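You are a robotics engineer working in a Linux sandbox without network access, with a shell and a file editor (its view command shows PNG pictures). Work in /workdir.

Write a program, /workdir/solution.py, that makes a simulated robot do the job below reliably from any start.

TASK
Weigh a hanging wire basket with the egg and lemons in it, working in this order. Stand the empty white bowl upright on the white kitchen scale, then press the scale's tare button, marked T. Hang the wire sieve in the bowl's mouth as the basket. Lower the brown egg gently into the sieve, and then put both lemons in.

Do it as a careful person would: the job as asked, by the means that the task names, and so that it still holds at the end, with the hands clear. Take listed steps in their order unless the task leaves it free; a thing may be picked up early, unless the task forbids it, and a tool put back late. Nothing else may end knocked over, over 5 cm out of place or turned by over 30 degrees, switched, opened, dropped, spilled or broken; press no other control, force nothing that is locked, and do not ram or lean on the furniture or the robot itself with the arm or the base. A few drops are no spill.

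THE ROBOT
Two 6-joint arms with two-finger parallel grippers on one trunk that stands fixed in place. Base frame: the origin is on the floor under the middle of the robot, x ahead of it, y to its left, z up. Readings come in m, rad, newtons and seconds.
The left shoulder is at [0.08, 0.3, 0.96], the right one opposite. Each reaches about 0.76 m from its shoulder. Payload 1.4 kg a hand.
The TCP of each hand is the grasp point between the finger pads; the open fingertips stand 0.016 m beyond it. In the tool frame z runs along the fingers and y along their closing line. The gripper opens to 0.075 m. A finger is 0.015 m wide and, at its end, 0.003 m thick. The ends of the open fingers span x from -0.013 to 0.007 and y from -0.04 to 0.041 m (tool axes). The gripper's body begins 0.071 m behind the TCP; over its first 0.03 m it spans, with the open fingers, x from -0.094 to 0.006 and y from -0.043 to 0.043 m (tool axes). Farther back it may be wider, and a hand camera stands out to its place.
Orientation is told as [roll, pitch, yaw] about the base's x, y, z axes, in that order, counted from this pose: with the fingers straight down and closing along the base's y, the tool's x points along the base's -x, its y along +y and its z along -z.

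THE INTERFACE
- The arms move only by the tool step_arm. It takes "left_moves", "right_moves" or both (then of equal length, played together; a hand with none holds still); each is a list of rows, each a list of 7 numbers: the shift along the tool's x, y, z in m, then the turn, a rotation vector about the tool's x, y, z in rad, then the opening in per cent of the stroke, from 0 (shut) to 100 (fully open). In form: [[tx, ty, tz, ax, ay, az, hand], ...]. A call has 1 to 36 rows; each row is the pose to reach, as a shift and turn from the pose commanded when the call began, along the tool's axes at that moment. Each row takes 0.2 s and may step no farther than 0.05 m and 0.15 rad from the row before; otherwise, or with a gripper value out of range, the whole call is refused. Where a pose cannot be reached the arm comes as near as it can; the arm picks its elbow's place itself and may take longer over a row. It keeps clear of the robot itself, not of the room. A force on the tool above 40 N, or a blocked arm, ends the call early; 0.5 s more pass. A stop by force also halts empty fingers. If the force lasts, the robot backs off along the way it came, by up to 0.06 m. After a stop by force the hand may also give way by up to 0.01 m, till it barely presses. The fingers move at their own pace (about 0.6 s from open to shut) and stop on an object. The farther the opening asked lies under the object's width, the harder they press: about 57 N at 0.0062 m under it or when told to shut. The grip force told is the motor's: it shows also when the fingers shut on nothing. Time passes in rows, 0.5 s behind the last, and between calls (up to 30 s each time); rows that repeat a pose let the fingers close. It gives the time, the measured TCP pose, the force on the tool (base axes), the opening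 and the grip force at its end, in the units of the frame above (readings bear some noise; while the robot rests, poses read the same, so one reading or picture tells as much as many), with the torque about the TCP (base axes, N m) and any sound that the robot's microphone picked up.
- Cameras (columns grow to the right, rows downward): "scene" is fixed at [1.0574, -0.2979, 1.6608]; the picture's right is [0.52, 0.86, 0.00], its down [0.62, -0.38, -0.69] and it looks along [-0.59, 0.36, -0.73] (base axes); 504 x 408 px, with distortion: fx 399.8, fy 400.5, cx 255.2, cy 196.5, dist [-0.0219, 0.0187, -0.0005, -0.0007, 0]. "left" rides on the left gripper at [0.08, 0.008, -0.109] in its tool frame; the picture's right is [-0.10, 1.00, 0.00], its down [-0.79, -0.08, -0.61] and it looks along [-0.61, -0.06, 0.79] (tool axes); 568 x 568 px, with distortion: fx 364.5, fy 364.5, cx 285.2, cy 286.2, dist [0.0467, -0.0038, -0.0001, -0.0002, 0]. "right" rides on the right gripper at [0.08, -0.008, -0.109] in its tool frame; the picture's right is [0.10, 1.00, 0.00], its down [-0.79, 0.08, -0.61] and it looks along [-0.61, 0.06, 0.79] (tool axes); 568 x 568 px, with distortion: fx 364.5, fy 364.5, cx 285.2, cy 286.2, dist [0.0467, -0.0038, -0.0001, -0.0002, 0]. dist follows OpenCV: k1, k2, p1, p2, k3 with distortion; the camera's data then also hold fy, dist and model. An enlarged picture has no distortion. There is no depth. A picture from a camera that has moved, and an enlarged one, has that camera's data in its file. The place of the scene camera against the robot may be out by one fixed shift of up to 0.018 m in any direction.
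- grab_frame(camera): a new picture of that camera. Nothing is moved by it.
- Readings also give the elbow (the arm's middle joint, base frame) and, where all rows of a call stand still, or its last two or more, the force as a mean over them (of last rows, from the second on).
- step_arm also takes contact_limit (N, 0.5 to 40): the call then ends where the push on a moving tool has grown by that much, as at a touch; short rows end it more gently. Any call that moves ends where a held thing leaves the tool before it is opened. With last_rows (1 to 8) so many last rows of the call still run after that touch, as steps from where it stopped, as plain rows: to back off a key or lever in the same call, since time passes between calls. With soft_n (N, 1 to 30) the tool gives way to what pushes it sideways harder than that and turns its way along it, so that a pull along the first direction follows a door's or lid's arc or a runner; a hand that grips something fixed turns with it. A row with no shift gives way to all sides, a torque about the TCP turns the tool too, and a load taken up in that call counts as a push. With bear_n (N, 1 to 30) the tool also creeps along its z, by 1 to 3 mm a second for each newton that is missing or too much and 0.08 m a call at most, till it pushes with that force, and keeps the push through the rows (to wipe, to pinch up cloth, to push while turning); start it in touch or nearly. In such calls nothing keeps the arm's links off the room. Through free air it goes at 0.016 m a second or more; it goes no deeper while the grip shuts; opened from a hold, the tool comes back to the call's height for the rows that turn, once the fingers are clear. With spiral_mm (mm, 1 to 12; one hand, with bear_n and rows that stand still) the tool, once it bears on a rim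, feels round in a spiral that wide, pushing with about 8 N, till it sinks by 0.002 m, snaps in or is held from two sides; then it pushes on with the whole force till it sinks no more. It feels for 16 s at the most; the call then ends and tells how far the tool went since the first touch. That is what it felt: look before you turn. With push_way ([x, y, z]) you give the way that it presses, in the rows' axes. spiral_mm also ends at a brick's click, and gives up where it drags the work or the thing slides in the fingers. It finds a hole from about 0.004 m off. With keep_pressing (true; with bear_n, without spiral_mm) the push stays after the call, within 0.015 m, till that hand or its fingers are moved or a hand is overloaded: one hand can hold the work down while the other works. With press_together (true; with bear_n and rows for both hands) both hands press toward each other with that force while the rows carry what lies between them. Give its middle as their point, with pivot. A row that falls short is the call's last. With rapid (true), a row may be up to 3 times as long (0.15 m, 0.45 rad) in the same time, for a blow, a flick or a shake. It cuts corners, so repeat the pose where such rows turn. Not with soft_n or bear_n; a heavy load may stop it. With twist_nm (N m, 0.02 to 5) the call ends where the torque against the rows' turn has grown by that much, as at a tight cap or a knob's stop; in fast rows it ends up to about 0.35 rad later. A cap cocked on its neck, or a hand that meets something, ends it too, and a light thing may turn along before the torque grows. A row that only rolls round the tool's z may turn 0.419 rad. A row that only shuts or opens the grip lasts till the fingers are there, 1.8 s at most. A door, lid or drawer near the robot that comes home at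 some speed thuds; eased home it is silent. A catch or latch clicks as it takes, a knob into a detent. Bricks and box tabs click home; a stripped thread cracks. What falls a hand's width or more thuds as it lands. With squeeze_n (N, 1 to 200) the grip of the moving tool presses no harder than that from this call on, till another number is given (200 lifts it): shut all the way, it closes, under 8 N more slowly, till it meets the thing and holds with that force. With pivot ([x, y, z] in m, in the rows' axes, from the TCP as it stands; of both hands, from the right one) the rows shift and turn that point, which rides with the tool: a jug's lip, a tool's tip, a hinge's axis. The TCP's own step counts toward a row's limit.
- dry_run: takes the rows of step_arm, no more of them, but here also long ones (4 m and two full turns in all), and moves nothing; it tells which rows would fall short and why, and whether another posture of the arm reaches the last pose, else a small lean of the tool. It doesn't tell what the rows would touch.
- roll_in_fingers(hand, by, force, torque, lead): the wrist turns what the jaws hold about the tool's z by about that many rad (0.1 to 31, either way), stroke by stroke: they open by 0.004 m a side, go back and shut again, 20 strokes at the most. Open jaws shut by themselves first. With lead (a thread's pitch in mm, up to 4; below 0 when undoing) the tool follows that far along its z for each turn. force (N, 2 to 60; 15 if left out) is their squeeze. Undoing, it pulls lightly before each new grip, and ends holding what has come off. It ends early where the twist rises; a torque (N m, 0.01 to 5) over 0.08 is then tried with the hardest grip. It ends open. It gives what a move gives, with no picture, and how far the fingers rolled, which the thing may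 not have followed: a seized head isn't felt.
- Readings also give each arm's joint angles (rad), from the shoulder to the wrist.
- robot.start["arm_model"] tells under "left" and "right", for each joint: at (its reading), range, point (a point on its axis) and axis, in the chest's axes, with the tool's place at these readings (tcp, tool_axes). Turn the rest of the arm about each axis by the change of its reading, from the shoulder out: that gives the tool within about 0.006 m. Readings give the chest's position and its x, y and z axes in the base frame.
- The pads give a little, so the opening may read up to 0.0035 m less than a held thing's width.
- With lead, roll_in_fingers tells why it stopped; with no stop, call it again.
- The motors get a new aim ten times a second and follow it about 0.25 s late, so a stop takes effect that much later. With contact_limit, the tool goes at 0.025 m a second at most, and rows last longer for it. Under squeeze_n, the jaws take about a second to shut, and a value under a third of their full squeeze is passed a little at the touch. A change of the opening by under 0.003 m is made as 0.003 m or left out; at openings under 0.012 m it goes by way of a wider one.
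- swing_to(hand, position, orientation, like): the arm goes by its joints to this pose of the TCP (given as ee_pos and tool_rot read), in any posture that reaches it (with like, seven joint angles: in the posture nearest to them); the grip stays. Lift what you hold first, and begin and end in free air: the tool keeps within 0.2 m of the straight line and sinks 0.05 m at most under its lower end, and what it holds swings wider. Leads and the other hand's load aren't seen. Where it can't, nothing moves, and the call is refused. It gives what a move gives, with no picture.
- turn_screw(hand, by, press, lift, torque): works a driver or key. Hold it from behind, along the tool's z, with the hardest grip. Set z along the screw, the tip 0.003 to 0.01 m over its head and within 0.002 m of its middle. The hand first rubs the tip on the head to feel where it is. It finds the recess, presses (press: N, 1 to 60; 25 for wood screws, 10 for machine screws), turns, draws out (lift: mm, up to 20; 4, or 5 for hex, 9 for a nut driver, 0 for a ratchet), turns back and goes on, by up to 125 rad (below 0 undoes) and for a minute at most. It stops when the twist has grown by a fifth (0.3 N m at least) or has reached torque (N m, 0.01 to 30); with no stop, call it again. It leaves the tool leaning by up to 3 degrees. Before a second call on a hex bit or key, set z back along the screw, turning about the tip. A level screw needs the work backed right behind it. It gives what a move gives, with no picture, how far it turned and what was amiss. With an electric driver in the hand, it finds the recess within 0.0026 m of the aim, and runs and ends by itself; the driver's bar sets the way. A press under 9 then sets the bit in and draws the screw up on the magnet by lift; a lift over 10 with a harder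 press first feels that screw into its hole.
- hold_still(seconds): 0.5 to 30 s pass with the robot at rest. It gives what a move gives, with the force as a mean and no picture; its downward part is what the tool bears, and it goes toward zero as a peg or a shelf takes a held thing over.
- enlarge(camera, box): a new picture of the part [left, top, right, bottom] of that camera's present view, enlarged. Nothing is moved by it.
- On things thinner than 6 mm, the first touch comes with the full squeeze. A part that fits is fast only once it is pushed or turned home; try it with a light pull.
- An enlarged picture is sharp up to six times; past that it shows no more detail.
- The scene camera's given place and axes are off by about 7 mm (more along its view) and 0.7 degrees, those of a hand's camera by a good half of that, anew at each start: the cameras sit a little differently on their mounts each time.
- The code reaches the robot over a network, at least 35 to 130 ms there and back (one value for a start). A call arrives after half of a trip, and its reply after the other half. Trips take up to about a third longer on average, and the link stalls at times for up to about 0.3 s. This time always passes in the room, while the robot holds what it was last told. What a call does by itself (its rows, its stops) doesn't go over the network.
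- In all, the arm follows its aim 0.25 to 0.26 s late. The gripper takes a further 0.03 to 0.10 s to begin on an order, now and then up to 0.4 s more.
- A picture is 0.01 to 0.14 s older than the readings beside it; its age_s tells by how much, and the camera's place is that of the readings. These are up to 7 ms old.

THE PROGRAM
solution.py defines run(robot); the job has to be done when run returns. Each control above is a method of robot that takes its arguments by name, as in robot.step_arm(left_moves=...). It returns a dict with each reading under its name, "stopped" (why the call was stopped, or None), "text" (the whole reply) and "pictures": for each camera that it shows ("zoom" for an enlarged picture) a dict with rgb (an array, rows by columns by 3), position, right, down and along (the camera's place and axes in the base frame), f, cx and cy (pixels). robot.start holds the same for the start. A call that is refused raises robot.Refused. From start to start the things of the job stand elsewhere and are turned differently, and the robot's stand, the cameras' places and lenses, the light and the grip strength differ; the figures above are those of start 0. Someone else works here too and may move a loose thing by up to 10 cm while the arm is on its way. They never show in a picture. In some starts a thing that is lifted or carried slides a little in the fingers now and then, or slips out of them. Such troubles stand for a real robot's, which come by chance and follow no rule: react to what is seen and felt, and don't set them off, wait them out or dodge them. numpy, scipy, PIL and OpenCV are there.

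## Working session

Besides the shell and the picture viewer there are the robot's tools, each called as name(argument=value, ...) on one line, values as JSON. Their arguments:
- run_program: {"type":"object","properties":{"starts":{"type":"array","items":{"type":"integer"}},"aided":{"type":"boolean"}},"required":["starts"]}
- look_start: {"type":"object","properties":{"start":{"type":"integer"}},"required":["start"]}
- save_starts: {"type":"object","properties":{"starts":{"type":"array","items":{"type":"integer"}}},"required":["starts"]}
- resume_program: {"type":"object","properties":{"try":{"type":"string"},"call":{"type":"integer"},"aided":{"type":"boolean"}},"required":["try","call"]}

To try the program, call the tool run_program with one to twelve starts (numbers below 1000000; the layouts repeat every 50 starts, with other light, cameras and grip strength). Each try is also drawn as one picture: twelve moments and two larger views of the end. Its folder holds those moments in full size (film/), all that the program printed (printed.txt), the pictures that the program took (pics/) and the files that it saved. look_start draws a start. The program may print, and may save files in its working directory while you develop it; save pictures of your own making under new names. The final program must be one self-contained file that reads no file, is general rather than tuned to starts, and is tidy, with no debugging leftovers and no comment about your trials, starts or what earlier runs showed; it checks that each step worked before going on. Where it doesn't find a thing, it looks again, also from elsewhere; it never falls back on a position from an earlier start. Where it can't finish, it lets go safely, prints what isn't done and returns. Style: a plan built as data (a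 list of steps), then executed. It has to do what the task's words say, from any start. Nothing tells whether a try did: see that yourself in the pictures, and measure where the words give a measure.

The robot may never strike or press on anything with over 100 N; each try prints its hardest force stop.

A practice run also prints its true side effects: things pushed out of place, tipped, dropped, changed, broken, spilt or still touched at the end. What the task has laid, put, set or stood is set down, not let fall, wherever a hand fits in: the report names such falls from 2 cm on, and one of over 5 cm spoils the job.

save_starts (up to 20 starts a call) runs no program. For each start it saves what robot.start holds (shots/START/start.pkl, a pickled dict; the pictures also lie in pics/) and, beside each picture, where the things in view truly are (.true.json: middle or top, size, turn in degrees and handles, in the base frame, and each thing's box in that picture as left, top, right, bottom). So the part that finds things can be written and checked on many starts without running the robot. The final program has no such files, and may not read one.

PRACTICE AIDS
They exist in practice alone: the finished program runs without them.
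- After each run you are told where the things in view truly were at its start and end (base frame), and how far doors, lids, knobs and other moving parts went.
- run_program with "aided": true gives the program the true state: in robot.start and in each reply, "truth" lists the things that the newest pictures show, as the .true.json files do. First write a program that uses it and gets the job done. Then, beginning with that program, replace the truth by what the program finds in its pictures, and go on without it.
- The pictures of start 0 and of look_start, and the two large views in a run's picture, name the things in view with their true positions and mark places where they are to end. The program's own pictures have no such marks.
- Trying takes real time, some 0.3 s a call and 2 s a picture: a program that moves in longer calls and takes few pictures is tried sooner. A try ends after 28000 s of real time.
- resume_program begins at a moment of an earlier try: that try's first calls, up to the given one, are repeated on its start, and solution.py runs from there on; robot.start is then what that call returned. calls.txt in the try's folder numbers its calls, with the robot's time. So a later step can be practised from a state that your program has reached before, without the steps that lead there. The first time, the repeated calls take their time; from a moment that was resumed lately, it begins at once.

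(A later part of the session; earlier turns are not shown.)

```bash
cd /workdir && cat src/a_geometry.py src/b_shapes.py src/c_vision.py
```

```text
"""Weigh an egg and two lemons in a wire sieve that hangs in a bowl on a kitchen scale.

The things are found by fitting their outlines to the pictures. One least-squares estimate
holds their poses together with the errors of the cameras and the joints, so every look also
calibrates the robot. Grasps, set-downs and paths are searched for within reach and clear of
the things. The job itself is the list PLAN at the end of the file.

Lengths are in metres and angles in radians. A pose is a 4 x 4 matrix in the base frame.
"""
from collections import Counter, namedtuple
from contextlib import suppress
from dataclasses import dataclass

import cv2
import numpy as np
from scipy.ndimage import gaussian_filter1d, map_coordinates
from scipy.spatial.transform import Rotation

COUNTER = 0.90                                  # height of the worktop
WORK_MIDDLE, WORK_SPAN = (0.56, 0.02), (0.28, 0.52)    # the part of it that the arms can reach
SIDES = {"left": 1, "right": -1}
X, Y, Z = range(3)
UP = np.array([0.0, 0.0, 1.0])
DEG = np.pi / 180


class Setback(Exception):
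    """Something did not go as planned; the step has to begin again."""


# ---------------------------------------------------------------- poses

def shift(x=0.0, y=0.0, z=0.0):
    """Translation; with arrays, a batch of them."""
    offset = np.stack(np.broadcast_arrays(x, y, z), -1)
    pose = np.tile(np.eye(4), offset.shape[:-1] + (1, 1))
    pose[..., :3, 3] = offset
    return pose


def spin(axis, angle):
    """Rotation about X, Y or Z; with an array, a batch of them."""
    pose = np.tile(np.eye(4), np.shape(angle) + (1, 1))
    i, j = (axis + 1) % 3, (axis + 2) % 3
    pose[..., i, i] = pose[..., j, j] = np.cos(angle)
    pose[..., j, i] = np.sin(angle)
    pose[..., i, j] = -np.sin(angle)
    return pose


def pointing(heading, tilt):
    """Tool with level closing line whose fingers lean from straight down toward heading."""
    return spin(Z, heading) @ spin(Y, np.pi - tilt)


def moved(pose, offset):
    pose = pose.copy()
    pose[..., :3, 3] += offset
    return pose


def place(pose, points):
    """Points given in the pose's frame, told in the frame around it."""
    return points @ np.swapaxes(pose[..., :3, :3], -1, -2) + pose[..., None, :3, 3]


def nudged(pose, twist):
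    """The pose shifted by twist[:3] and turned about its own origin by twist[3:]."""
    pose = moved(pose, twist[:3])
    pose[:3, :3] = Rotation.from_rotvec(twist[3:]).as_matrix() @ pose[:3, :3]
    return pose


def gap(goal, pose):
    """The twist that nudges pose onto goal."""
    turn = Rotation.from_matrix(goal[:3, :3] @ pose[:3, :3].T).as_rotvec()
    return np.r_[goal[:3, 3] - pose[:3, 3], turn]


def is_near(one, other, length, angle):
    twist = gap(one, other)
    return norm(twist[:3]) < length and norm(twist[3:]) < angle


def lever(arm):
    """Maps a twist about one point to the same twist about the point that lies arm from it."""
    matrix = np.eye(6)
    matrix[:3, 3:] = np.cross(np.eye(3), arm).T
    return matrix


def both(rotation):
    """Turns the two halves of a twist."""
    return np.kron(np.eye(2), rotation[:3, :3])


def yaw_of(pose):
    return np.arctan2(pose[..., 1, 0], pose[..., 0, 0])


def tilt_of(pose):
    return np.arccos(np.clip(pose[..., 2, 2], -1, 1))


inverse, norm = np.linalg.inv, np.linalg.norm


# ---------------------------------------------------------------- the arm's build

UPPER_ARM, FOREARM, WRIST = 0.264, 0.2522, 0.074
TOOL_OFFSET = (0.0433, 0.0, 0.1666)
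JOINT_AXES = (Z, Y, Y, Y, X, Z)
JOINT_LOW = np.array([-2.5, -1.53, 0.0, -1.29, -1.53, -2.05])
JOINT_HIGH = np.array([2.5, 2.05, 2.81, 1.77, 1.53, 2.05])
STROKE = 0.075


def arm_base(side):
    return np.array([0.06, 0.3 * SIDES[side], 0.96])


def links(side, joints):
    """The frames at the six joints, and the tool's as the seventh."""
    steps = (arm_base(side), (0.02, 0, 0), (0, 0, UPPER_ARM), (0, 0, FOREARM), (0, 0, WRIST), (0, 0, 0))
    frames, pose = [], np.eye(4)
    for k, (step, axis) in enumerate(zip(steps, JOINT_AXES)):
        pose = pose @ shift(*step) @ spin(axis, joints[..., k])
        frames.append(pose)
    return frames + [pose @ shift(*TOOL_OFFSET)]


def tool_at(side, joints):
    return links(side, joints)[-1]


def joints_for(side, pose):
    """Elbow-up joint angles for a tool pose, and the length by which the arm could still stretch."""
    wrist = (pose @ inverse(shift(*TOOL_OFFSET)))[..., :3, 3] - arm_base(side)
    swing = np.arctan2(wrist[..., 1], wrist[..., 0])
    local = spin(Z, -swing) @ pose
    pitch = np.arctan2(local[..., 0, 2], local[..., 2, 2]) % (2 * np.pi)
    hand = spin(Y, -pitch) @ local
    out = np.hypot(wrist[..., 0], wrist[..., 1]) - 0.02 - WRIST * np.sin(pitch)
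    up = wrist[..., 2] - WRIST * np.cos(pitch)
    length = np.hypot(out, up)
    elbow = np.arccos(np.clip((length ** 2 - UPPER_ARM ** 2 - FOREARM ** 2) / (2 * UPPER_ARM * FOREARM), -1, 1))
    shoulder = np.arctan2(out, up) - np.arctan2(FOREARM * np.sin(elbow), UPPER_ARM + FOREARM * np.cos(elbow))
    joints = np.stack([swing, shoulder, elbow, pitch - shoulder - elbow, -np.arcsin(hand[..., 1, 2]),
                       np.arctan2(-hand[..., 0, 1], hand[..., 0, 0])], -1)
    return joints, UPPER_ARM + FOREARM - length


# Cross sections of a finger from tip to root: tool z, its edge on the -x side, its thickness.
FINGER = np.array([[0.016, -0.006, 0.003], [0.0, -0.020, 0.006], [-0.020, -0.038, 0.011],
                   [-0.037, -0.056, 0.019], [-0.050, -0.076, 0.026], [-0.057, -0.095, 0.027],
                   [-0.070, -0.095, 0.027]])
FINGER_EDGE = 0.007                             # its straight edge, on the +x side


def block(low, high, counts=(2, 2, 2)):
    """A grid of points through a box."""
    return np.stack(np.meshgrid(*map(np.linspace, low, high, counts)), -1).reshape(-1, 3)


def ring(radius, height=0.0, count=90):
    angle = np.linspace(0, 2 * np.pi, count)
    return np.c_[radius * np.cos(angle), radius * np.sin(angle), np.full(count, height)]


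def balls(points, radius):
    """Rows of x, y, z and radius: the form in which a body is tested for clearance."""
    return np.c_[points, np.full(len(points), radius)]


def hand_parts(opening):
    """Points on the hand in the tool frame, as a list of roughly convex parts."""
    finger = []
    for z in np.linspace(0.016, -0.070, 12):
        edge, thickness = (np.interp(-z, -FINGER[:, 0], FINGER[:, k]) for k in (1, 2))
        across = int((FINGER_EDGE - edge) / 0.02) + 2
        finger.append(block((edge, opening / 2, z), (FINGER_EDGE, opening / 2 + thickness, z), (across, 2, 1)))
    finger = np.concatenate(finger)
    rails = np.r_[block((-0.096, -0.043, -0.088), (0.006, 0.043, -0.066), (2, 7, 2)),
                  block((-0.08, -0.043, -0.088), (-0.01, 0.043, -0.088), (5, 2, 1))]
    motor = np.concatenate([ring(0.03, z, 9)[:-1] for z in (-0.105, -0.13, -0.16, -0.195)]) - (TOOL_OFFSET[0], 0, 0)
    stalk = block((0.0, 0, -0.12), (0.07, 0, -0.118), (9, 1, 1))
    camera = block((0.072, -0.018, -0.13), (0.1, 0.018, -0.102), (3, 3, 3))
    return [finger, finger * (1, -1, 1), rails, motor, stalk, camera]


def hand_body(opening):
    return np.concatenate(list(map(balls, hand_parts(opening), (0, 0, 0.002, 0.004, 0.006, 0))))


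def link_parts(side, joints):
    """Points around the upper arm, the forearm and the wrist in the base frame."""
    frames = links(side, joints)
    return [place(frames[1], block((-0.04, -0.04, -0.1), (0.04, 0.04, UPPER_ARM + 0.04))),
            place(frames[2], block((-0.1, -0.04, -0.04), (0.035, 0.04, 0.06))),
            place(frames[2], block((-0.06, -0.035, 0.04), (0.035, 0.035, FOREARM + 0.035))),
            place(frames[3], block((-0.095, -0.035, 0.03), (0.03, 0.035, WRIST + 0.035)))]


# ---------------------------------------------------------------- the things' shapes

LIGHT, DARK, EITHER = 1, -1, 2                  # kinds of stroke: an edge, named after what it encloses,
WIRE, HOOP = 3, 4                               # a free wire, and one that borders a surface
WIRE_RADIUS = 0.0024


def strokes(line, count, kind):
    """A line, running anticlockwise round what it encloses, cut into strokes of five points."""
    line = np.asarray(line, float)
    run = np.r_[0, np.cumsum(norm(np.diff(line, axis=0), axis=1))]
    at = (np.arange(count * 5) + 0.5) * run[-1] / (count * 5)
    points = np.stack([np.interp(at, run, line[:, k]) for k in range(3)], -1)
    return points.reshape(count, 5, 3), np.full(count, kind)


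def joined(*parts):
    return tuple(np.concatenate(column) for column in zip(*parts))


def rounded_box(length, width, radius, height):
    arcs = ring(radius, height, 49)[:-1]
    corners = np.repeat([(1, 1, 0), (-1, 1, 0), (-1, -1, 0), (1, -1, 0)], 12, axis=0)
    line = arcs + corners * (length / 2 - radius, width / 2 - radius, 0)
    return np.r_[line, line[:1]]


def box_distance(points, middle, half):
    beyond = np.abs(points - np.float32(middle)) - np.float32(half)
    return norm(np.maximum(beyond, 0), axis=-1) + np.minimum(beyond.max(-1), 0)


class Shell:
    """A thin wall of revolution, given by its middle line as (radius, height) pairs."""

    def __init__(self, profile, thickness):
        self.profile = np.array(profile)
        line = strokes(np.c_[self.profile, self.profile[:, 0] * 0], 40, WIRE)[0].reshape(-1, 3)[:, :2]
        cells = np.stack(np.mgrid[0:0.2:0.001, -0.1:0.2:0.001], -1)
        nearest = np.min([norm(cells - point, axis=-1) for point in line], axis=0)
        self.table = np.float32(nearest - thickness / 2)
        self.body = balls(np.concatenate([ring(r, h, 19)[:-1] for r, h in self.profile[1:]]), thickness / 2)

    def distance(self, points):
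        row = np.hypot(points[..., 0], points[..., 1]) * 1000 + 0.5
        column = points[..., 2] * 1000 + 100.5
        return self.table[np.minimum(row, 199).astype(int), np.clip(column, 0, 299).astype(int)]


class Shape:
    """What is known of a kind of thing. Its frame has z up and x along its length."""
    channel = "grey"            # the picture's channel that shows its outline
    stance = np.eye(4)          # its pose when it stands on a flat top at the origin
    leanings = ()               # all the ways in which it can lie there, if there are several
    period = 2 * np.pi          # the turn after which it looks the same
    yaw_step = 5 * DEG
    turn = 1.0                  # how far it may be turned when it is first seen
    slack = 0.0007              # how well its outline is known
    wobble = 0.3 * DEG          # how well its stance is known
    middle = np.eye(4)          # where to look in order to see all of it
    telling, whole = 0.35, 0.0  # the shares of its outline that have to be in sight to know it, and its turn
    faint, fair, sure = 0.3, 0.55, 0.7          # the shares of that which the picture has to bear out
    steep = 0.55                # seen at a lower slope, its outline can be mistaken
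    contrary = 0.0              # how much an edge counts where the background is the lighter side
    free = ((0.0, 0.17),)       # circles along it, as middle and radius, in which no unknown thing stands

    def colour_fits(self, colour):
        return True


class Scale(Shape):
    height, size, free = 0.018, 0.14, ((0.0, 0.2),)
    pan = shift(0.018, 0, height)
    button = shift(-0.0855, -0.055, height + 0.003)
    display = shift(-0.085, 0, height)
    edges = joined(strokes(rounded_box(0.2196, 0.17, 0.02, height), 64, LIGHT),
                   strokes(place(display, rounded_box(0.0238, 0.0604, 0.0003, 0)), 24, DARK),
                   strokes(place(button, ring(0.009, -0.001)), 12, DARK))
    patch = place(pan, ring(0.04, count=9))

    def outline(self, eye):
        points, kinds = self.edges
        facing = (np.cross(points[:, -1] - points[:, 0], UP) * (eye - points[:, 2])).sum(1) > 0
        return points - np.where(facing, 0.0033, 0.0005)[:, None, None] * (kinds == LIGHT)[:, None, None] * UP, kinds

    def distance(self, points):
        return box_distance(points, (0, 0, self.height / 2), (0.11, 0.085, self.height / 2))


class Bowl(Shape):
    height, size, free = 0.067, 0.09, ((0.0, 0.18),)
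    yaw_step, turn, contrary = 2 * np.pi, 0.01, 0.25
    wall = Shell([(0, 0.002), (0.032, 0.002), (0.046, 0.013), (0.0575, 0.026), (0.0655, 0.041),
                  (0.070, 0.055), (0.0725, 0.066)], 0.004)
    flank = np.array([(0.043, 0.012), (0.0565, 0.025), (0.066, 0.04), (0.0716, 0.0545), (0.0743, height)])
    body = wall.body
    patch = ring(0.045, height, 9)

    def outline(self, eye):
        """The rim; for an eye that is about level with it, the contour from the side."""
        away, above = np.hypot(*eye[:2]), eye[2] - self.height
        radius, height = self.flank.T
        if above > self.steep * away:
            return strokes(ring(radius[-1], self.height), 60, LIGHT)
        grazed = np.arccos(np.clip((radius - np.gradient(radius, height) * (height - eye[2])) / away, -1, 1))
        across = np.linspace(grazed[-1], 2 * np.pi * (above > 0) - grazed[-1], 40)
        arcs = ((grazed, radius, height), (-grazed, radius, height), (across, *self.flank[-1]))
        lines = [(spin(Z, angles + np.arctan2(eye[1], eye[0])) @ shift(out, 0, up))[:, :3, 3]
                 for angles, out, up in arcs]
        return joined(*(strokes(line, 20, EITHER) for line in lines))

    def distance(self, points):
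        return self.wall.distance(points)

    def colour_fits(self, colour):
        return abs(colour[0] - colour[2]) < 0.06


class Sieve(Shape):
    """The x axis runs from the handle to the hook."""
    height, size, radius, free = 0.0815, 0.17, 0.0864, ((0.0, 0.2), (-0.28, 0.11))
    stance = spin(Y, -6.5 * DEG)
    leanings = (stance, shift(z=0.004) @ spin(Y, -14 * DEG), shift(z=0.0106) @ spin(Y, -21.5 * DEG))
    yaw_step, slack, wobble, steep = 2.5 * DEG, 0.0018, 1.5 * DEG, 0.4
    middle, whole = shift(-0.07, 0, 0.04), 0.75
    wall = Shell([(0, 0.002), (0.033, 0.002), (0.051, 0.011), (0.061, 0.021), (0.071, 0.04),
                  (0.076, 0.057), (0.081, 0.07), (0.0845, 0.081)], 0.005)
    prong = np.array([(-0.088, 0.017, height), (-0.12, 0.0095, height), (-0.225, 0.0117, height),
                      (-0.231, 0.008, height), (-0.234, 0, height)])
    edges = joined(strokes(ring(radius, height), 56, HOOP), strokes(prong, 22, WIRE),
                   strokes(prong * (1, -1, 1), 22, WIRE))
    droop = shift(-0.14, 0, height) @ spin(Y, 25 * DEG) @ shift(0.14, 0, -height)   # if it turns in the fingers
    body = np.r_[wall.body, balls(edges[0][56::3, 2], 0.002), balls([(0.1, 0, height)], 0.012),
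                 balls(place(droop, wall.body[::2, :3]), 0.0025)]
    patch = ring(0.045, height, 9)

    def outline(self, eye):
        return self.edges

    def distance(self, points):
        handle = box_distance(points, (-0.162, 0, self.height), (0.075, 0.013, 0.002))
        hook = box_distance(points, (0.098, 0, self.height), (0.012, 0.016, 0.003))
        return np.minimum(self.wall.distance(points), np.minimum(handle, hook))

    def colour_fits(self, colour):
        return colour[2] - colour[0] < 0.2


class Fruit(Shape):
    """An egg or a lemon: an ellipsoid about its middle."""
    height, period, yaw_step, wobble = 0.0, np.pi, 30 * DEG, 4 * DEG
    telling, fair, steep = 0.22, 0.4, 0.0

    def __init__(self, channel, length, width, slack, warmth):
        self.channel, self.slack, self.warmth = channel, slack, warmth
        self.radius, self.size = width / 2, length * 0.75
        self.axes = np.array([length, width, width]) / 2
        self.stance = shift(z=self.radius)
        self.body = np.array([(along * length, 0, 0, thick * width) for along, thick in
                              ((-0.45, 0.12), (-0.2, 0.4), (0, 0.5), (0.2, 0.4), (0.45, 0.12))])
        self.patch = np.r_[ring(0.7 * self.radius, count=9), ring(0.4 * self.radius, 0.6 * self.radius, 9)]

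    def outline(self, eye):
        sight = eye / self.axes
        far = max(norm(sight), 1.1)
        facing = spin(Z, np.arctan2(sight[1], sight[0])) @ spin(Y, np.arccos(sight[2] / norm(sight)))
        return strokes(place(facing, ring(np.sqrt(1 - far ** -2), 1 / far)) * self.axes, 32, LIGHT)

    def distance(self, points):
        axes = np.float32(self.axes)
        level = norm(points / axes, axis=-1) + 1e-6
        return (level - 1) * level / (norm(points / axes ** 2, axis=-1) + 1e-4)

    def colour_fits(self, colour):
        warmth = colour[0] - colour[2]
        return self.warmth[0] < warmth < self.warmth[1] and colour[0] - colour[1] > 0.05


class Fingers(Shape):
    """The open fingers as their own camera sees them."""
    slack, size = 0.0004, 0.08
    outer = np.array([(0.006, 0.0232, -0.051), (0.006, 0.0180, -0.038), (0.006, 0.0107, -0.021),
                      (0.006, 0.0063, -0.009), (0.006, 0.0046, 0.002), (0.006, 0.0023, 0.0145)])
    inner = np.array([(0.006, 0.0, 0.015), (-0.006, 0.0, 0.014), (-0.030, 0.0005, -0.013), (-0.045, 0.002, -0.028)])

    def __init__(self, opening):
        points, kinds = joined(strokes(self.outer, 16, DARK), strokes(self.inner, 12, DARK),
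                               strokes([self.outer[-1], self.inner[0]], 2, DARK))
        points = points + (0, opening / 2, 0)
        self.edges = joined((points, kinds), (points[:, ::-1] * (1, -1, 1), kinds))

    def outline(self, eye):
        return self.edges


SCALE, BOWL, SIEVE = Scale(), Bowl(), Sieve()
EGG = Fruit("brown", 0.055, 0.042, slack=0.0014, warmth=(0.11, 0.27))
LEMON = Fruit("yellow", 0.076, 0.057, slack=0.002, warmth=(0.27, 0.7))
THINGS = {"scale": SCALE, "bowl": BOWL, "sieve": SIEVE, "egg": EGG, "first lemon": LEMON, "second lemon": LEMON}


# ---------------------------------------------------------------- pictures

class View:
    """One picture, with what is needed to measure in it."""

    def __init__(self, source, picture, white):
        self.source, self.picture = source, picture
        rgb = np.float32(picture["rgb"]) / np.float32(white)
        self.colour = rgb / (rgb.sum(-1, keepdims=True) + 12)
        red, green, blue = np.moveaxis(self.colour, -1, 0)
        yellow = cv2.GaussianBlur(green - blue, (0, 0), 0.7)
        near_yellow = np.maximum(cv2.dilate(yellow, np.ones((5, 5))) - 0.13, 0)
        self.channels = {"grey": np.log(rgb.mean(-1) + 10),
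                         "yellow": 4 * np.clip(yellow, 0.09, 0.2),
                         "brown": 6 * np.clip(red - green - near_yellow, 0.02, 0.085)}
        self.hidden = np.zeros(rgb.shape[:2], np.uint8)
        self.told = camera_pose(picture)

    def pixels(self, points):
        """Where points of the camera's frame show."""
        depth = np.maximum(points[..., 2], 1e-3)
        x, y = points[..., 0] / depth, points[..., 1] / depth
        k1, k2, p1, p2, k3 = self.picture.get("dist", np.zeros(5))
        r2 = np.minimum(x * x + y * y, 2.5)
        gain = 1 + r2 * (k1 + r2 * (k2 + r2 * k3))
        x, y = x * gain + 2 * p1 * x * y + p2 * (r2 + 2 * x * x), y * gain + p1 * (r2 + 2 * y * y) + 2 * p2 * x * y
        f = self.picture["f"]
        pixels = np.stack([f * x + self.picture["cx"], self.picture.get("fy", f) * y + self.picture["cy"]], -1)
        return np.clip(pixels, -5000, 5000)

    def hide(self, points, border):
        """Mask out a convex body, given by points of the camera's frame."""
        points = points[points[:, 2] > 0.01]
        if len(points) > 2:
            hull = cv2.convexHull(np.int32(self.pixels(points)))
            cv2.fillConvexPoly(self.hidden, hull, 1)
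            cv2.polylines(self.hidden, [hull], True, 1, 2 * border)

    def shows(self, pixels):
        return sample(self.hidden, pixels, order=0, outside=1) == 0


def camera_pose(picture):
    pose = shift(*picture["position"])
    pose[:3, :3] = Rotation.from_matrix(np.c_[picture["right"], picture["down"], picture["along"]]).as_matrix()
    return pose


def sample(image, pixels, order=1, outside=None):
    return map_coordinates(image, [pixels[..., 1], pixels[..., 0]], order=order,
                           mode="nearest" if outside is None else "constant", cval=outside or 0)


def white_of(view, camera):
    """The camera's colour cast, taken from the middle of the grey worktop, and the share of that in sight."""
    top = block((0.42, -0.35, COUNTER), (0.85, 0.35, COUNTER), (60, 90, 1))
    pixels = view.pixels(place(inverse(camera), top))
    column, row = np.int32(pixels[view.shows(pixels)]).T
    colour = np.median(view.colour[row, column], axis=0) if len(row) > 100 else np.ones(3)
    return colour / colour.mean(), len(row) / len(top)


def scan(view, camera, shape, guess, span, count):
    """The likeliest poses of a shape near a guess, from edges in the picture laid flat at its height."""
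    cell, eye, level = 0.002, camera[:3, 3], guess[2, 3] + shape.height
    templates = []
    for yaw in (np.arange(0, shape.period, shape.yaw_step) + shape.period / 2) % shape.period - shape.period / 2:
        pose = nudged(guess, np.r_[0, 0, 0, 0, 0, yaw])
        points, kinds = shape.outline((inverse(pose) @ camera)[:3, 3])
        rays = place(pose, points) - eye
        flat = (eye + rays * (level - eye[2]) / np.minimum(rays[..., 2:], -0.01) - guess[:3, 3]) @ (1, 1j, 0)
        templates.append((pose, flat[:, 2] / cell, np.exp(1j * np.angle(flat[:, -1] - flat[:, 0])) / 1j, kinds))
    half = int(min(max(np.abs(spots).max() for _, spots, _, _ in templates), 200)) + 2
    rows, columns = (int(reach / cell) + half for reach in span)
    ground = np.dstack([*np.mgrid[-rows:rows + 1, -columns:columns + 1] * cell + guess[:2, 3, None, None],
                        np.full((2 * rows + 1, 2 * columns + 1), level)])
    pixels = view.pixels(place(inverse(camera), ground))
    grey = shape.channel == "grey"
    blur = max(0.5, 0.4 * cell * view.picture["f"] / norm(guess[:3, 3] - eye))
    image = sample(cv2.GaussianBlur(view.channels[shape.channel], (0, 0), blur), pixels)
    down, across = np.gradient(cv2.GaussianBlur(image, (0, 0), 0.5))
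    slope = -(down + 1j * across) * cv2.erode(np.uint8(view.shows(pixels)), np.ones((3, 3)))
    slope /= np.sqrt(cv2.GaussianBlur(np.abs(slope) ** 2, (0, 0), 2.5)) + (0.005 if grey else 0.1)
    lines = slope * np.exp(1j * np.angle(slope)) * grey
    field = cv2.GaussianBlur(np.float32(np.dstack([slope.real, slope.imag, lines.real, lines.imag])), (0, 0), 1)
    scores = []
    for _, spots, normals, kinds in templates:
        steps, wires = 0.8 * normals * kinds * (kinds < EITHER), normals ** 2
        template = np.zeros((2 * half + 1, 2 * half + 1, 4), np.float32)
        at = np.clip(np.int32(np.round([spots.real, spots.imag])) + half, 0, 2 * half)
        np.add.at(template, tuple(at), np.c_[steps.real, steps.imag, wires.real, wires.imag])
        scores.append(cv2.matchTemplate(field, template, cv2.TM_CCORR))
    scores, found = np.array(scores), []
    for _ in range(count):
        turn, row, column = np.unravel_index(scores.argmax(), scores.shape)
        found.append(moved(templates[turn][0], np.array([row + half - rows, column + half - columns, 0]) * cell))
        turns = np.arange(turn - 3, turn + 4) % len(templates)
        scores[turns, max(row - 18, 0):row + 19, max(column - 18, 0):column + 19] = -np.inf
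    return found


def edge_offsets(view, shape, pixels, normals, kinds, wire_width, reach):
    """How far along each stroke's normal the picture has the edge, and whether it has one."""
    steps = np.arange(-reach - 4, reach + 4.1, 0.5)
    probes = pixels[:, :, None] + steps[:, None] * normals[:, None, None]
    slopes = -2 * gaussian_filter1d(sample(view.channels[shape.channel], probes), 1.5, axis=2, order=1)
    slope, texture = slopes.mean(1), 0.5 * gaussian_filter1d(slopes.std(1), 2, axis=1)
    width = np.clip(wire_width, 1, 8)[:, None, None]
    window = np.exp(-0.5 * ((steps[:, None] - steps) / width) ** 2) / (5 * width)
    edge, kinds = np.abs(slope) - texture, kinds[:, None]
    ridge, step = (np.einsum("sij,sj->si", window, profile) for profile in (edge, slope))
    response = np.select([kinds == WIRE, kinds == HOOP, kinds == EITHER], [ridge - np.abs(step) / 2, ridge, edge],
                         np.maximum(slope * kinds, -shape.contrary * slope) - texture)
    response *= view.shows(probes[:, 2])
    liking = np.tanh(response / 0.1) * np.exp(-0.5 * (steps / reach) ** 2)
    peak = (response[:, 1:-1] > response[:, :-2]) & (response[:, 1:-1] >= response[:, 2:])
    at = np.argmax(np.where(peak, liking[:, 1:-1], -1), axis=1) + 1
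    before, top, after = (response[np.arange(len(at)), at + k] for k in (-1, 0, 1))
    offsets = steps[at] + 0.25 * np.clip((before - after) / np.minimum(before - 2 * top + after, -1e-9), -1, 1)
    return offsets, (top > 0.008) & peak.any(1)


@dataclass
class Sighting:
    """A thing's pose in a camera's frame. root @ gap(true pose, relative) should equal target."""
    view: View
    relative: np.ndarray
    root: np.ndarray
    target: np.ndarray
    shown: float                # the share of the outline that nothing hides
    match: float                # the share of that which the picture bears out; less if a whole wire is missing
    guess: np.ndarray = None    # the pose in the base frame from which it was traced


def trace(view, shape, relative, covariance, reach, blocked=None):
    """Draw a shape's outline onto the picture's edges, beginning reach pixels around a guess."""
    start, prior, f = relative, inverse(covariance), view.picture["f"]
    for reach in np.geomspace(max(reach, 3), 2.5, 7):
        points, kinds = shape.outline(inverse(relative)[:3, 3])
        points = place(relative, points)
        pixels, middle = view.pixels(points), points[:, 2]
        along = pixels[:, -1] - pixels[:, 0]
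        normals = along[:, ::-1] * (-1, 1) / (norm(along, axis=1, keepdims=True) + 1e-9)
        depth = np.maximum(middle[:, 2], 0.01)
        shown = view.shows(pixels).all(1)
        if blocked:
            shown &= ~blocked(middle)
        offsets, found = edge_offsets(view, shape, pixels, normals, kinds, WIRE_RADIUS * f / depth, reach)
        pull = np.c_[normals, -(normals * middle[:, :2]).sum(1) / depth] * (f / depth)[:, None]
        slopes = np.c_[pull, np.cross(middle - relative[:3, 3], pull)]
        noise = np.hypot(0.5, 0.6 * shape.slack * f / depth)
        step = np.zeros(6)
        for _ in range(4):
            misses = offsets - slopes @ step
            weights = (found & shown) / (1 + (misses / np.maximum(noise, reach / 3)) ** 2) ** 2 / (2 * noise) ** 2
            information = slopes.T @ (weights[:, None] * slopes)
            evidence = slopes.T @ (weights * offsets)
            step = np.linalg.solve(information + prior, evidence + prior @ gap(start, relative))
        relative = nudged(relative, step)
    agrees = found & shown & (np.abs(offsets - slopes @ step) < 1.8 * noise)
    match = agrees.sum() / max(shown.sum(), 1)
    parts = [agrees[part].mean() for part in (shown & (kinds == WIRE), shown & (kinds == HOOP)) if part.sum() >= 15]
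    match = np.sqrt(match * min([match, *parts]))
    values, vectors = np.linalg.eigh(information)
    root = np.sqrt(np.maximum(values, 1e-6))[:, None] * vectors.T
    target = np.linalg.solve(root.T, evidence - information @ step)
    unknown = np.diag(np.r_[[shape.slack] * 3, [0.004] * 3] ** 2)
    unknown[:3, :3] += np.outer(relative[:3, 3], relative[:3, 3]) * (0.5 * shape.slack / shape.size) ** 2
    soften = inverse(np.linalg.cholesky(np.eye(6) + root @ unknown @ root.T))
    return Sighting(view, relative, soften @ root, soften @ target, shown.mean(), match)
```

```bash
cd /workdir && cat src/d_world.py src/e_eyes.py
```

```text
# ---------------------------------------------------------------- the estimate

SAG = 0.25 * DEG                                # the part of a joint's error that changes with posture


def read_pose(reply, side):
    pose = shift(*reply[side + "_ee_pos"])
    pose[:3, :3] = Rotation.from_euler("xyz", reply[side + "_tool_rot"]).as_matrix()
    return pose @ spin(Y, np.pi)


def spread_of(across, up, tilt, turn):
    return np.array([across, across, up, tilt, tilt, turn])


class World:
    """A Kalman filter over the things' poses and the errors of the cameras and joints.

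    A thing's pose is kept in the base frame, or in the tool's frame while a hand holds it.
    """

    def __init__(self, start):
        spreads = {"scene": spread_of(0.012, 0.012, 0.8 * DEG, 0.8 * DEG)}
        for side in SIDES:
            spreads[side, "offset"] = np.full(6, 2 * DEG)
            spreads[side, "sag"] = np.full(6, SAG)
            spreads[side, "mount"] = spread_of(0.005, 0.005, 0.4 * DEG, 0.4 * DEG)
        self.errors = {key: np.zeros(6) for key in spreads}
        spreads.update({name: np.ones(6) for name in THINGS})
        self.slot = {key: slice(6 * k, 6 * k + 6) for k, key in enumerate(spreads)}
        self.covariance = np.diag(np.concatenate(list(spreads.values())) ** 2)
        self.mounts = {side: inverse(read_pose(start, side)) @ camera_pose(start["pictures"][side]) for side in SIDES}
        self.readings, self.openings = {}, {}
        self.poses, self.holders, self.spreads = {}, {}, {}
        self.origins = {}                       # where each thing stood when it was last picked up
        self.note(start)

    def note(self, reply):
        """Take in the arms' readings."""
        for side in SIDES:
            self.note_tool(side, read_pose(reply, side))
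            self.openings[side] = reply[side + "_grip_width"]

    def note_tool(self, side, reading):
        joints = joints_for(side, reading)[0]
        kept = np.exp(-norm(joints - self.readings.get(side, joints)) / 0.8)
        self.errors[side, "sag"] *= kept
        self.loosen((side, "sag"), kept, np.full(6, SAG) * np.sqrt(1 - kept ** 2))
        self.readings[side] = joints

    def loosen(self, key, kept, spread):
        slot = self.slot[key]
        self.covariance[slot] *= kept
        self.covariance[:, slot] *= kept
        self.covariance[slot, slot] += np.diag(spread ** 2)

    def put(self, name, pose, spread, holder=None):
        """Begin anew with a thing that has come to rest, or into a hand, at about this pose."""
        self.poses[name] = inverse(self.tool(holder)) @ pose if holder else pose
        self.holders[name], self.spreads[name] = holder, spread
        self.loosen(name, 0, spread)
        if holder:
            slot, pivot = self.slot[name], lever(self.poses[name][:3, 3])
            self.covariance[slot, slot] = pivot @ self.covariance[slot, slot] @ pivot.T

    def forget(self, name):
        for table in (self.poses, self.holders):
            table.pop(name, None)

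    def offset(self, side):
        return self.errors[side, "offset"] + self.errors[side, "sag"]

    def joints(self, side):
        return self.readings[side] + self.offset(side)

    def tool(self, side):
        return tool_at(side, self.joints(side))

    def pose(self, name):
        holder = self.holders[name]
        return self.tool(holder) @ self.poses[name] if holder else self.poses[name]

    def mount(self, side):
        return nudged(self.mounts[side], self.errors[side, "mount"])

    def camera(self, view):
        if view.source == "scene":
            return nudged(view.told, self.errors["scene"])
        return self.tool(view.source) @ self.mount(view.source)

    def slopes(self, key, side, point):
        """The twist at a point per change of the state: of its part key, carried by an arm or not."""
        slopes = np.zeros((6, len(self.covariance)))
        slopes[:, self.slot[key]] = both(self.tool(side)) if side else np.eye(6)
        if side:
            frames = links(side, self.joints(side))
            columns = [np.r_[np.cross(frame[:3, axis], point - frame[:3, 3]), frame[:3, axis]]
                       for frame, axis in zip(frames, JOINT_AXES)]
            slopes[:, self.slot[side, "offset"]] = slopes[:, self.slot[side, "sag"]] = np.transpose(columns)
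        return slopes

    def expect(self, view, name):
        """A thing's pose in the frame of a view's camera, and its slopes. No name means the camera's own hand."""
        side = view.source if view.source in SIDES else None
        camera = self.camera(view)
        pose = self.pose(name) if name else self.tool(side)
        of_camera = self.slopes((side, "mount") if side else "scene", side, camera[:3, 3])
        of_thing = self.slopes(name or (side, "sag"), self.holders[name] if name else side, pose[:3, 3])
        return inverse(camera) @ pose, both(camera).T @ (of_thing - lever(pose[:3, 3] - camera[:3, 3]) @ of_camera)

    def doubt(self, view, name):
        slopes = self.expect(view, name)[1]
        return slopes @ self.covariance @ slopes.T

    def weigh(self, sighting, name):
        """What is new in a sighting, its slopes, and the inverse of its covariance."""
        relative, slopes = self.expect(sighting.view, name)
        slopes = sighting.root @ slopes
        news = sighting.target - sighting.root @ gap(relative, sighting.relative)
        return news, slopes, inverse(slopes @ self.covariance @ slopes.T + np.eye(6))

    def surprise(self, sighting, name):
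        news, _, weight = self.weigh(sighting, name)
        return np.sqrt(news @ weight @ news)

    def learn(self, sighting, name):
        applied = np.zeros(len(self.covariance))
        for _ in range(3):
            news, slopes, weight = self.weigh(sighting, name)
            gain = self.covariance @ slopes.T @ weight
            step = gain @ (news + slopes @ applied) - applied
            applied += step
            for key in self.errors:
                self.errors[key] += step[self.slot[key]]
            for key in self.poses:
                self.poses[key] = nudged(self.poses[key], step[self.slot[key]])
        covariance = self.covariance - gain @ slopes @ self.covariance
        self.covariance = (covariance + covariance.T) / 2


# ---------------------------------------------------------------- looking

class Eyes:
    """Takes pictures and keeps the world's estimate in line with them."""

    def __init__(self, robot, world):
        self.robot, self.world, self.whites = robot, world, {}
        self.overview = View("scene", robot.start["pictures"]["scene"], np.ones(3))
        self.known_to_scene = set()             # a repeat of these from the fixed camera tells nothing new
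        for side in SIDES:
            view = View(side, robot.start["pictures"][side], np.ones(3))
            fingers = trace(view, Fingers(world.openings[side]), world.expect(view, None)[0],
                            world.doubt(view, None), reach=30)
            if fingers.match > Fingers.fair:
                world.learn(fingers, None)

    def masked(self, source, picture, white):
        """A view in which the robot is masked out."""
        world, view = self.world, View(source, picture, white)
        to_camera = inverse(world.camera(view))
        for side in SIDES:
            parts = [place(world.tool(side), part) for part in hand_parts(world.openings[side])]
            for part in parts[:3] if side == source else parts + link_parts(side, world.joints(side)):
                points = place(to_camera, part)
                view.hide(points, int((0.002 if side == source else 0.006) * picture["f"] / norm(points.mean(0))))
        return view

    def view(self, source, picture):
        """A picture made ready. A camera's colour cast is kept once it has been measured well."""
        white = self.whites.get(source)
        if white is None:
            raw = self.masked(source, picture, np.ones(3))
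            white, share = white_of(raw, self.world.camera(raw))
            if share > 0.3:
                self.whites[source] = white
        return self.masked(source, picture, white)

    def take(self, source):
        picture = self.robot.grab_frame(camera=source)["pictures"][source]
        if source in SIDES:
            self.world.note_tool(source, camera_pose(picture) @ inverse(self.world.mounts[source]))
        return self.view(source, picture)

    def close_up(self, name, size):
        """The scene camera's enlarged view of a thing's place; None if that is hidden or out of sight."""
        shape, whole = THINGS[name], np.array(self.overview.hidden.shape[::-1])
        relative = inverse(self.world.camera(self.overview)) @ self.world.pose(name)
        around = place(relative, np.r_[ring(size / 2, shape.height), ring(size / 4, shape.height)])
        if self.view("scene", self.overview.picture).shows(self.overview.pixels(around)).mean() < 0.15:
            return None
        point = around.mean(0)
        half = whole * np.clip(size * self.overview.picture["f"] / point[2] / whole[1], 0.085, 0.5)
        middle = np.clip(self.overview.pixels(point), half, whole - half)
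        box = [int(edge) for edge in (*(middle - half), *(middle + half))]
        return self.view("scene", self.robot.enlarge(camera="scene", box=box)["pictures"]["zoom"])

    def blocked(self, name, camera, points):
        """Which points of a thing, given in a camera's frame, lie behind another thing or before its twin."""
        hidden = np.zeros(len(points), bool)
        for other in self.world.poses.keys() - {name}:
            nearer = np.arange(-0.1 if THINGS[other] is THINGS[name] else 0.008, 0.25, 0.005)[:, None, None]
            rays = points * (1 - np.minimum(nearer / norm(points, axis=1, keepdims=True), 1))
            hidden |= THINGS[other].distance(place(inverse(self.world.pose(other)) @ camera, rays)).min(0) < 0.002
        return hidden

    def fit(self, view, name, guess, covariance, reach):
        """Trace a thing from a guess that is right within reach. A wrong colour counts as no match."""
        shape, camera = THINGS[name], self.world.camera(view)
        relative = inverse(camera) @ guess
        sighting = trace(view, shape, relative, covariance, min(reach * view.picture["f"] / norm(relative[:3, 3]), 40),
                         lambda points: self.blocked(name, camera, points))
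        patch = place(sighting.relative, shape.patch)
        pixels = view.pixels(patch)
        column, row = np.int32(pixels[view.shows(pixels) & ~self.blocked(name, camera, patch)]).T
        if len(row) and not shape.colour_fits(np.median(view.colour[row, column], axis=0)):
            sighting.match = 0.0
        if not len(row) and isinstance(shape, Fruit):
            sighting.shown = 0.0
        sighting.guess = guess
        return sighting

    def improved(self, sighting, name, covariance, reach):
        """A sighting, or a better one that is traced from the same guess with a longer reach."""
        if sighting.match >= 0.9 or not sighting.shown:
            return sighting
        wide = self.fit(sighting.view, name, sighting.guess, covariance, reach)
        return wide if wide.match > sighting.match else sighting

    def play(self, view, spread):
        """The covariance in a camera's frame of a pose that has this spread in the base frame."""
        turn = both(self.world.camera(view))
        return turn.T @ np.diag(np.minimum(spread, spread_of(0.008, 0.015, 0.3, 0.3)) ** 2) @ turn

    def is_taken(self, name, pose):
        """Whether another thing is known to be at this pose."""
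        return any(norm((self.world.pose(other) - pose)[:3, 3]) < 0.035 and THINGS[other].height == THINGS[name].height
                   for other in self.world.poses if other != name)

    def is_steep(self, view, name, pose, share=1.0):
        """Whether a view looks down on a thing enough to tell from its outline where it stands."""
        eye = (inverse(pose) @ self.world.camera(view))[:3, 3]
        return eye[2] - THINGS[name].height > share * THINGS[name].steep * np.hypot(*eye[:2])

    def candidates(self, view, name, guess, span):
        """Poses to try for a thing. A held one can only have turned about the closing line or sunk in the fingers."""
        shape, holder = THINGS[name], self.world.holders.get(name)
        if holder:
            tool = self.world.tool(holder)
            turned = tool @ spin(Y, np.arange(-42, 43, 6) * DEG) @ inverse(tool) @ guess
            return np.r_[turned, moved(turned, -0.01 * UP)]
        stances = [guess]
        if shape.leanings and guess[2, 3] < COUNTER + 0.02:
            stances = shift(*guess[:2, 3], COUNTER) @ shape.leanings
        poses = np.concatenate([scan(view, self.world.camera(view), shape, pose, span, 6) for pose in stances])
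        poses = poses[(np.abs(poses[:, :2, 3] - WORK_MIDDLE) < np.add(WORK_SPAN, 0.03)).all(1)]
        share = 0.65 if view.source == "scene" else 1.0
        return [pose for pose in poses if self.is_steep(view, name, pose, share) and not self.is_taken(name, pose)]

    def search(self, view, name, guess, span, spread):
        """Sightings of a thing within span of a guess, down to faint ones."""
        shape, covariance = THINGS[name], self.play(view, np.maximum(spread, spread_of(0, 0.012, 2 * DEG, 0)))
        sightings = [self.fit(view, name, pose, covariance, 0.006) for pose in self.candidates(view, name, guess, span)]
        kept = [self.improved(sighting, name, covariance, 0.012) for sighting in sightings
                if sighting.match > shape.faint]
        return [sighting for sighting in kept if sighting.shown > shape.telling]

    def span(self, name):
        """How far a thing may have got from its place."""
        return np.minimum(2 * self.world.spreads[name][:2], 0.13)

    def nearby(self, name, *views):
        """The best sighting of a thing around its place, preferring those that show much of it."""
        def worth(sighting):
            return sighting.match + 0.2 * (sighting.shown + (sighting.shown > THINGS[name].whole))

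        around = self.world.pose(name), self.span(name), self.world.spreads[name]
        return max((sighting for view in filter(None, views) for sighting in self.search(view, name, *around)),
                   key=worth, default=None)

    def put(self, name, pose, spread, holder=None):
        self.world.put(name, pose, spread, holder)
        self.known_to_scene.discard(name)

    def accept(self, name, sighting):
        """Learn from a sighting. One that doesn't agree with the estimate means that the thing has moved."""
        world = self.world
        if world.surprise(sighting, name) > 5:
            self.put(name, sighting.guess, world.spreads[name], world.holders[name])
        if sighting.view.source != "scene" or name not in self.known_to_scene:
            world.learn(sighting, name)
        if sighting.view.source == "scene":
            self.known_to_scene.add(name)

    def refit(self, view, name):
        """Trace a thing from where it is thought to be; None if too little of it shows.

        A hand's camera is so close that a small error misleads the trace; then it is begun anew all around.
        """
        world, shape = self.world, THINGS[name]
        pose, doubt = world.pose(name), world.doubt(view, name)
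        reach = np.clip(2.5 * np.sqrt(doubt[0, 0] + doubt[1, 1]), 0.009, 0.05)
        doubt += self.play(view, np.minimum(world.spreads[name], spread_of(0.002, 0.002, 0.03, 0.03)))
        best = self.improved(self.fit(view, name, pose, doubt, 0.004), name, doubt, min(reach, 0.03))
        if best.shown < 0.85 * shape.telling:
            return None
        if view.source in SIDES and not world.holders[name] and best.match < shape.sure + 0.1:
            for offset in np.r_[ring(0.45, count=7)[:-1], ring(0.9, count=11)[:-1]] @ world.camera(view)[:3, :3].T:
                other = self.fit(view, name, moved(pose, reach * offset), doubt, 0.6 * reach)
                if other.match > max(best.match, shape.sure) and other.shown > shape.telling:
                    best, other.guess = other, pose
        return best

    def glance(self, name, view):
        """Whether a view plainly shows a thing where it was; if so, learn from it."""
        sighting = self.refit(view, name)
        plain = bool(sighting) and sighting.match > THINGS[name].sure and self.world.surprise(sighting, name) < 4
        if plain:
            self.accept(name, sighting)
        return plain

    def look(self, name, hand_view=None):
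        """Bring a thing up to date with a hand's picture and the scene camera.

        Gives the share of its outline that the better view bears out, or None if its place is hidden.
        """
        world, shape, pose = self.world, THINGS[name], self.world.pose(name)
        if hand_view and self.is_steep(hand_view, name, pose) and name in self.known_to_scene:
            if self.glance(name, hand_view):
                return 1.0
        views = list(filter(None, (self.close_up(name, 1.15 * shape.size), hand_view)))
        sightings = list(filter(None, (self.refit(view, name) for view in views)))
        best = max((sighting.match for sighting in sightings), default=None)
        steep = [sighting for sighting in sightings if self.is_steep(sighting.view, name, pose)]
        trusted = max((sighting.match for sighting in steep), default=best)
        if sightings and world.holders[name]:
            trusted = (trusted + best) / 2
        if sightings and trusted < shape.sure:
            wider = self.close_up(name, shape.size + self.span(name)[0])
            other = self.nearby(name, wider, not world.holders[name] and hand_view)
            if other and other.match > max(trusted + 0.1, shape.fair):
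                self.accept(name, other)
                views, best = [view for view in views if view.source != other.view.source], other.match
        for view in views:
            sighting = self.refit(view, name)
            if sighting and sighting.match > max(shape.fair, (best or 0) - 0.25):
                self.accept(name, sighting)
        return best

    def digits(self, view):
        """How many digits the scale's display shows in a view; None if it can't be made out."""
        sighting = self.refit(view, "scale")
        if not sighting or sighting.match < SCALE.fair:
            return None
        field = block((-0.009, -0.028, 0), (0.009, 0.028, 0), (37, 113, 1))
        points = place(sighting.relative @ SCALE.display, field)
        pixels = view.pixels(points)
        if not view.shows(pixels).all() or self.blocked("scale", self.world.camera(view), points[::20]).any():
            return None
        grey = sample(view.channels["grey"], pixels).reshape(113, 37)
        ink = np.percentile(grey, 85, axis=1) - np.percentile(grey, 5, axis=1)
        inked = np.flatnonzero(ink > max(0.5 * np.percentile(ink, 90), 0.15))
        return round((np.ptp(inked) * 0.0005 - 0.02) / 0.0105) if len(inked) else None
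```

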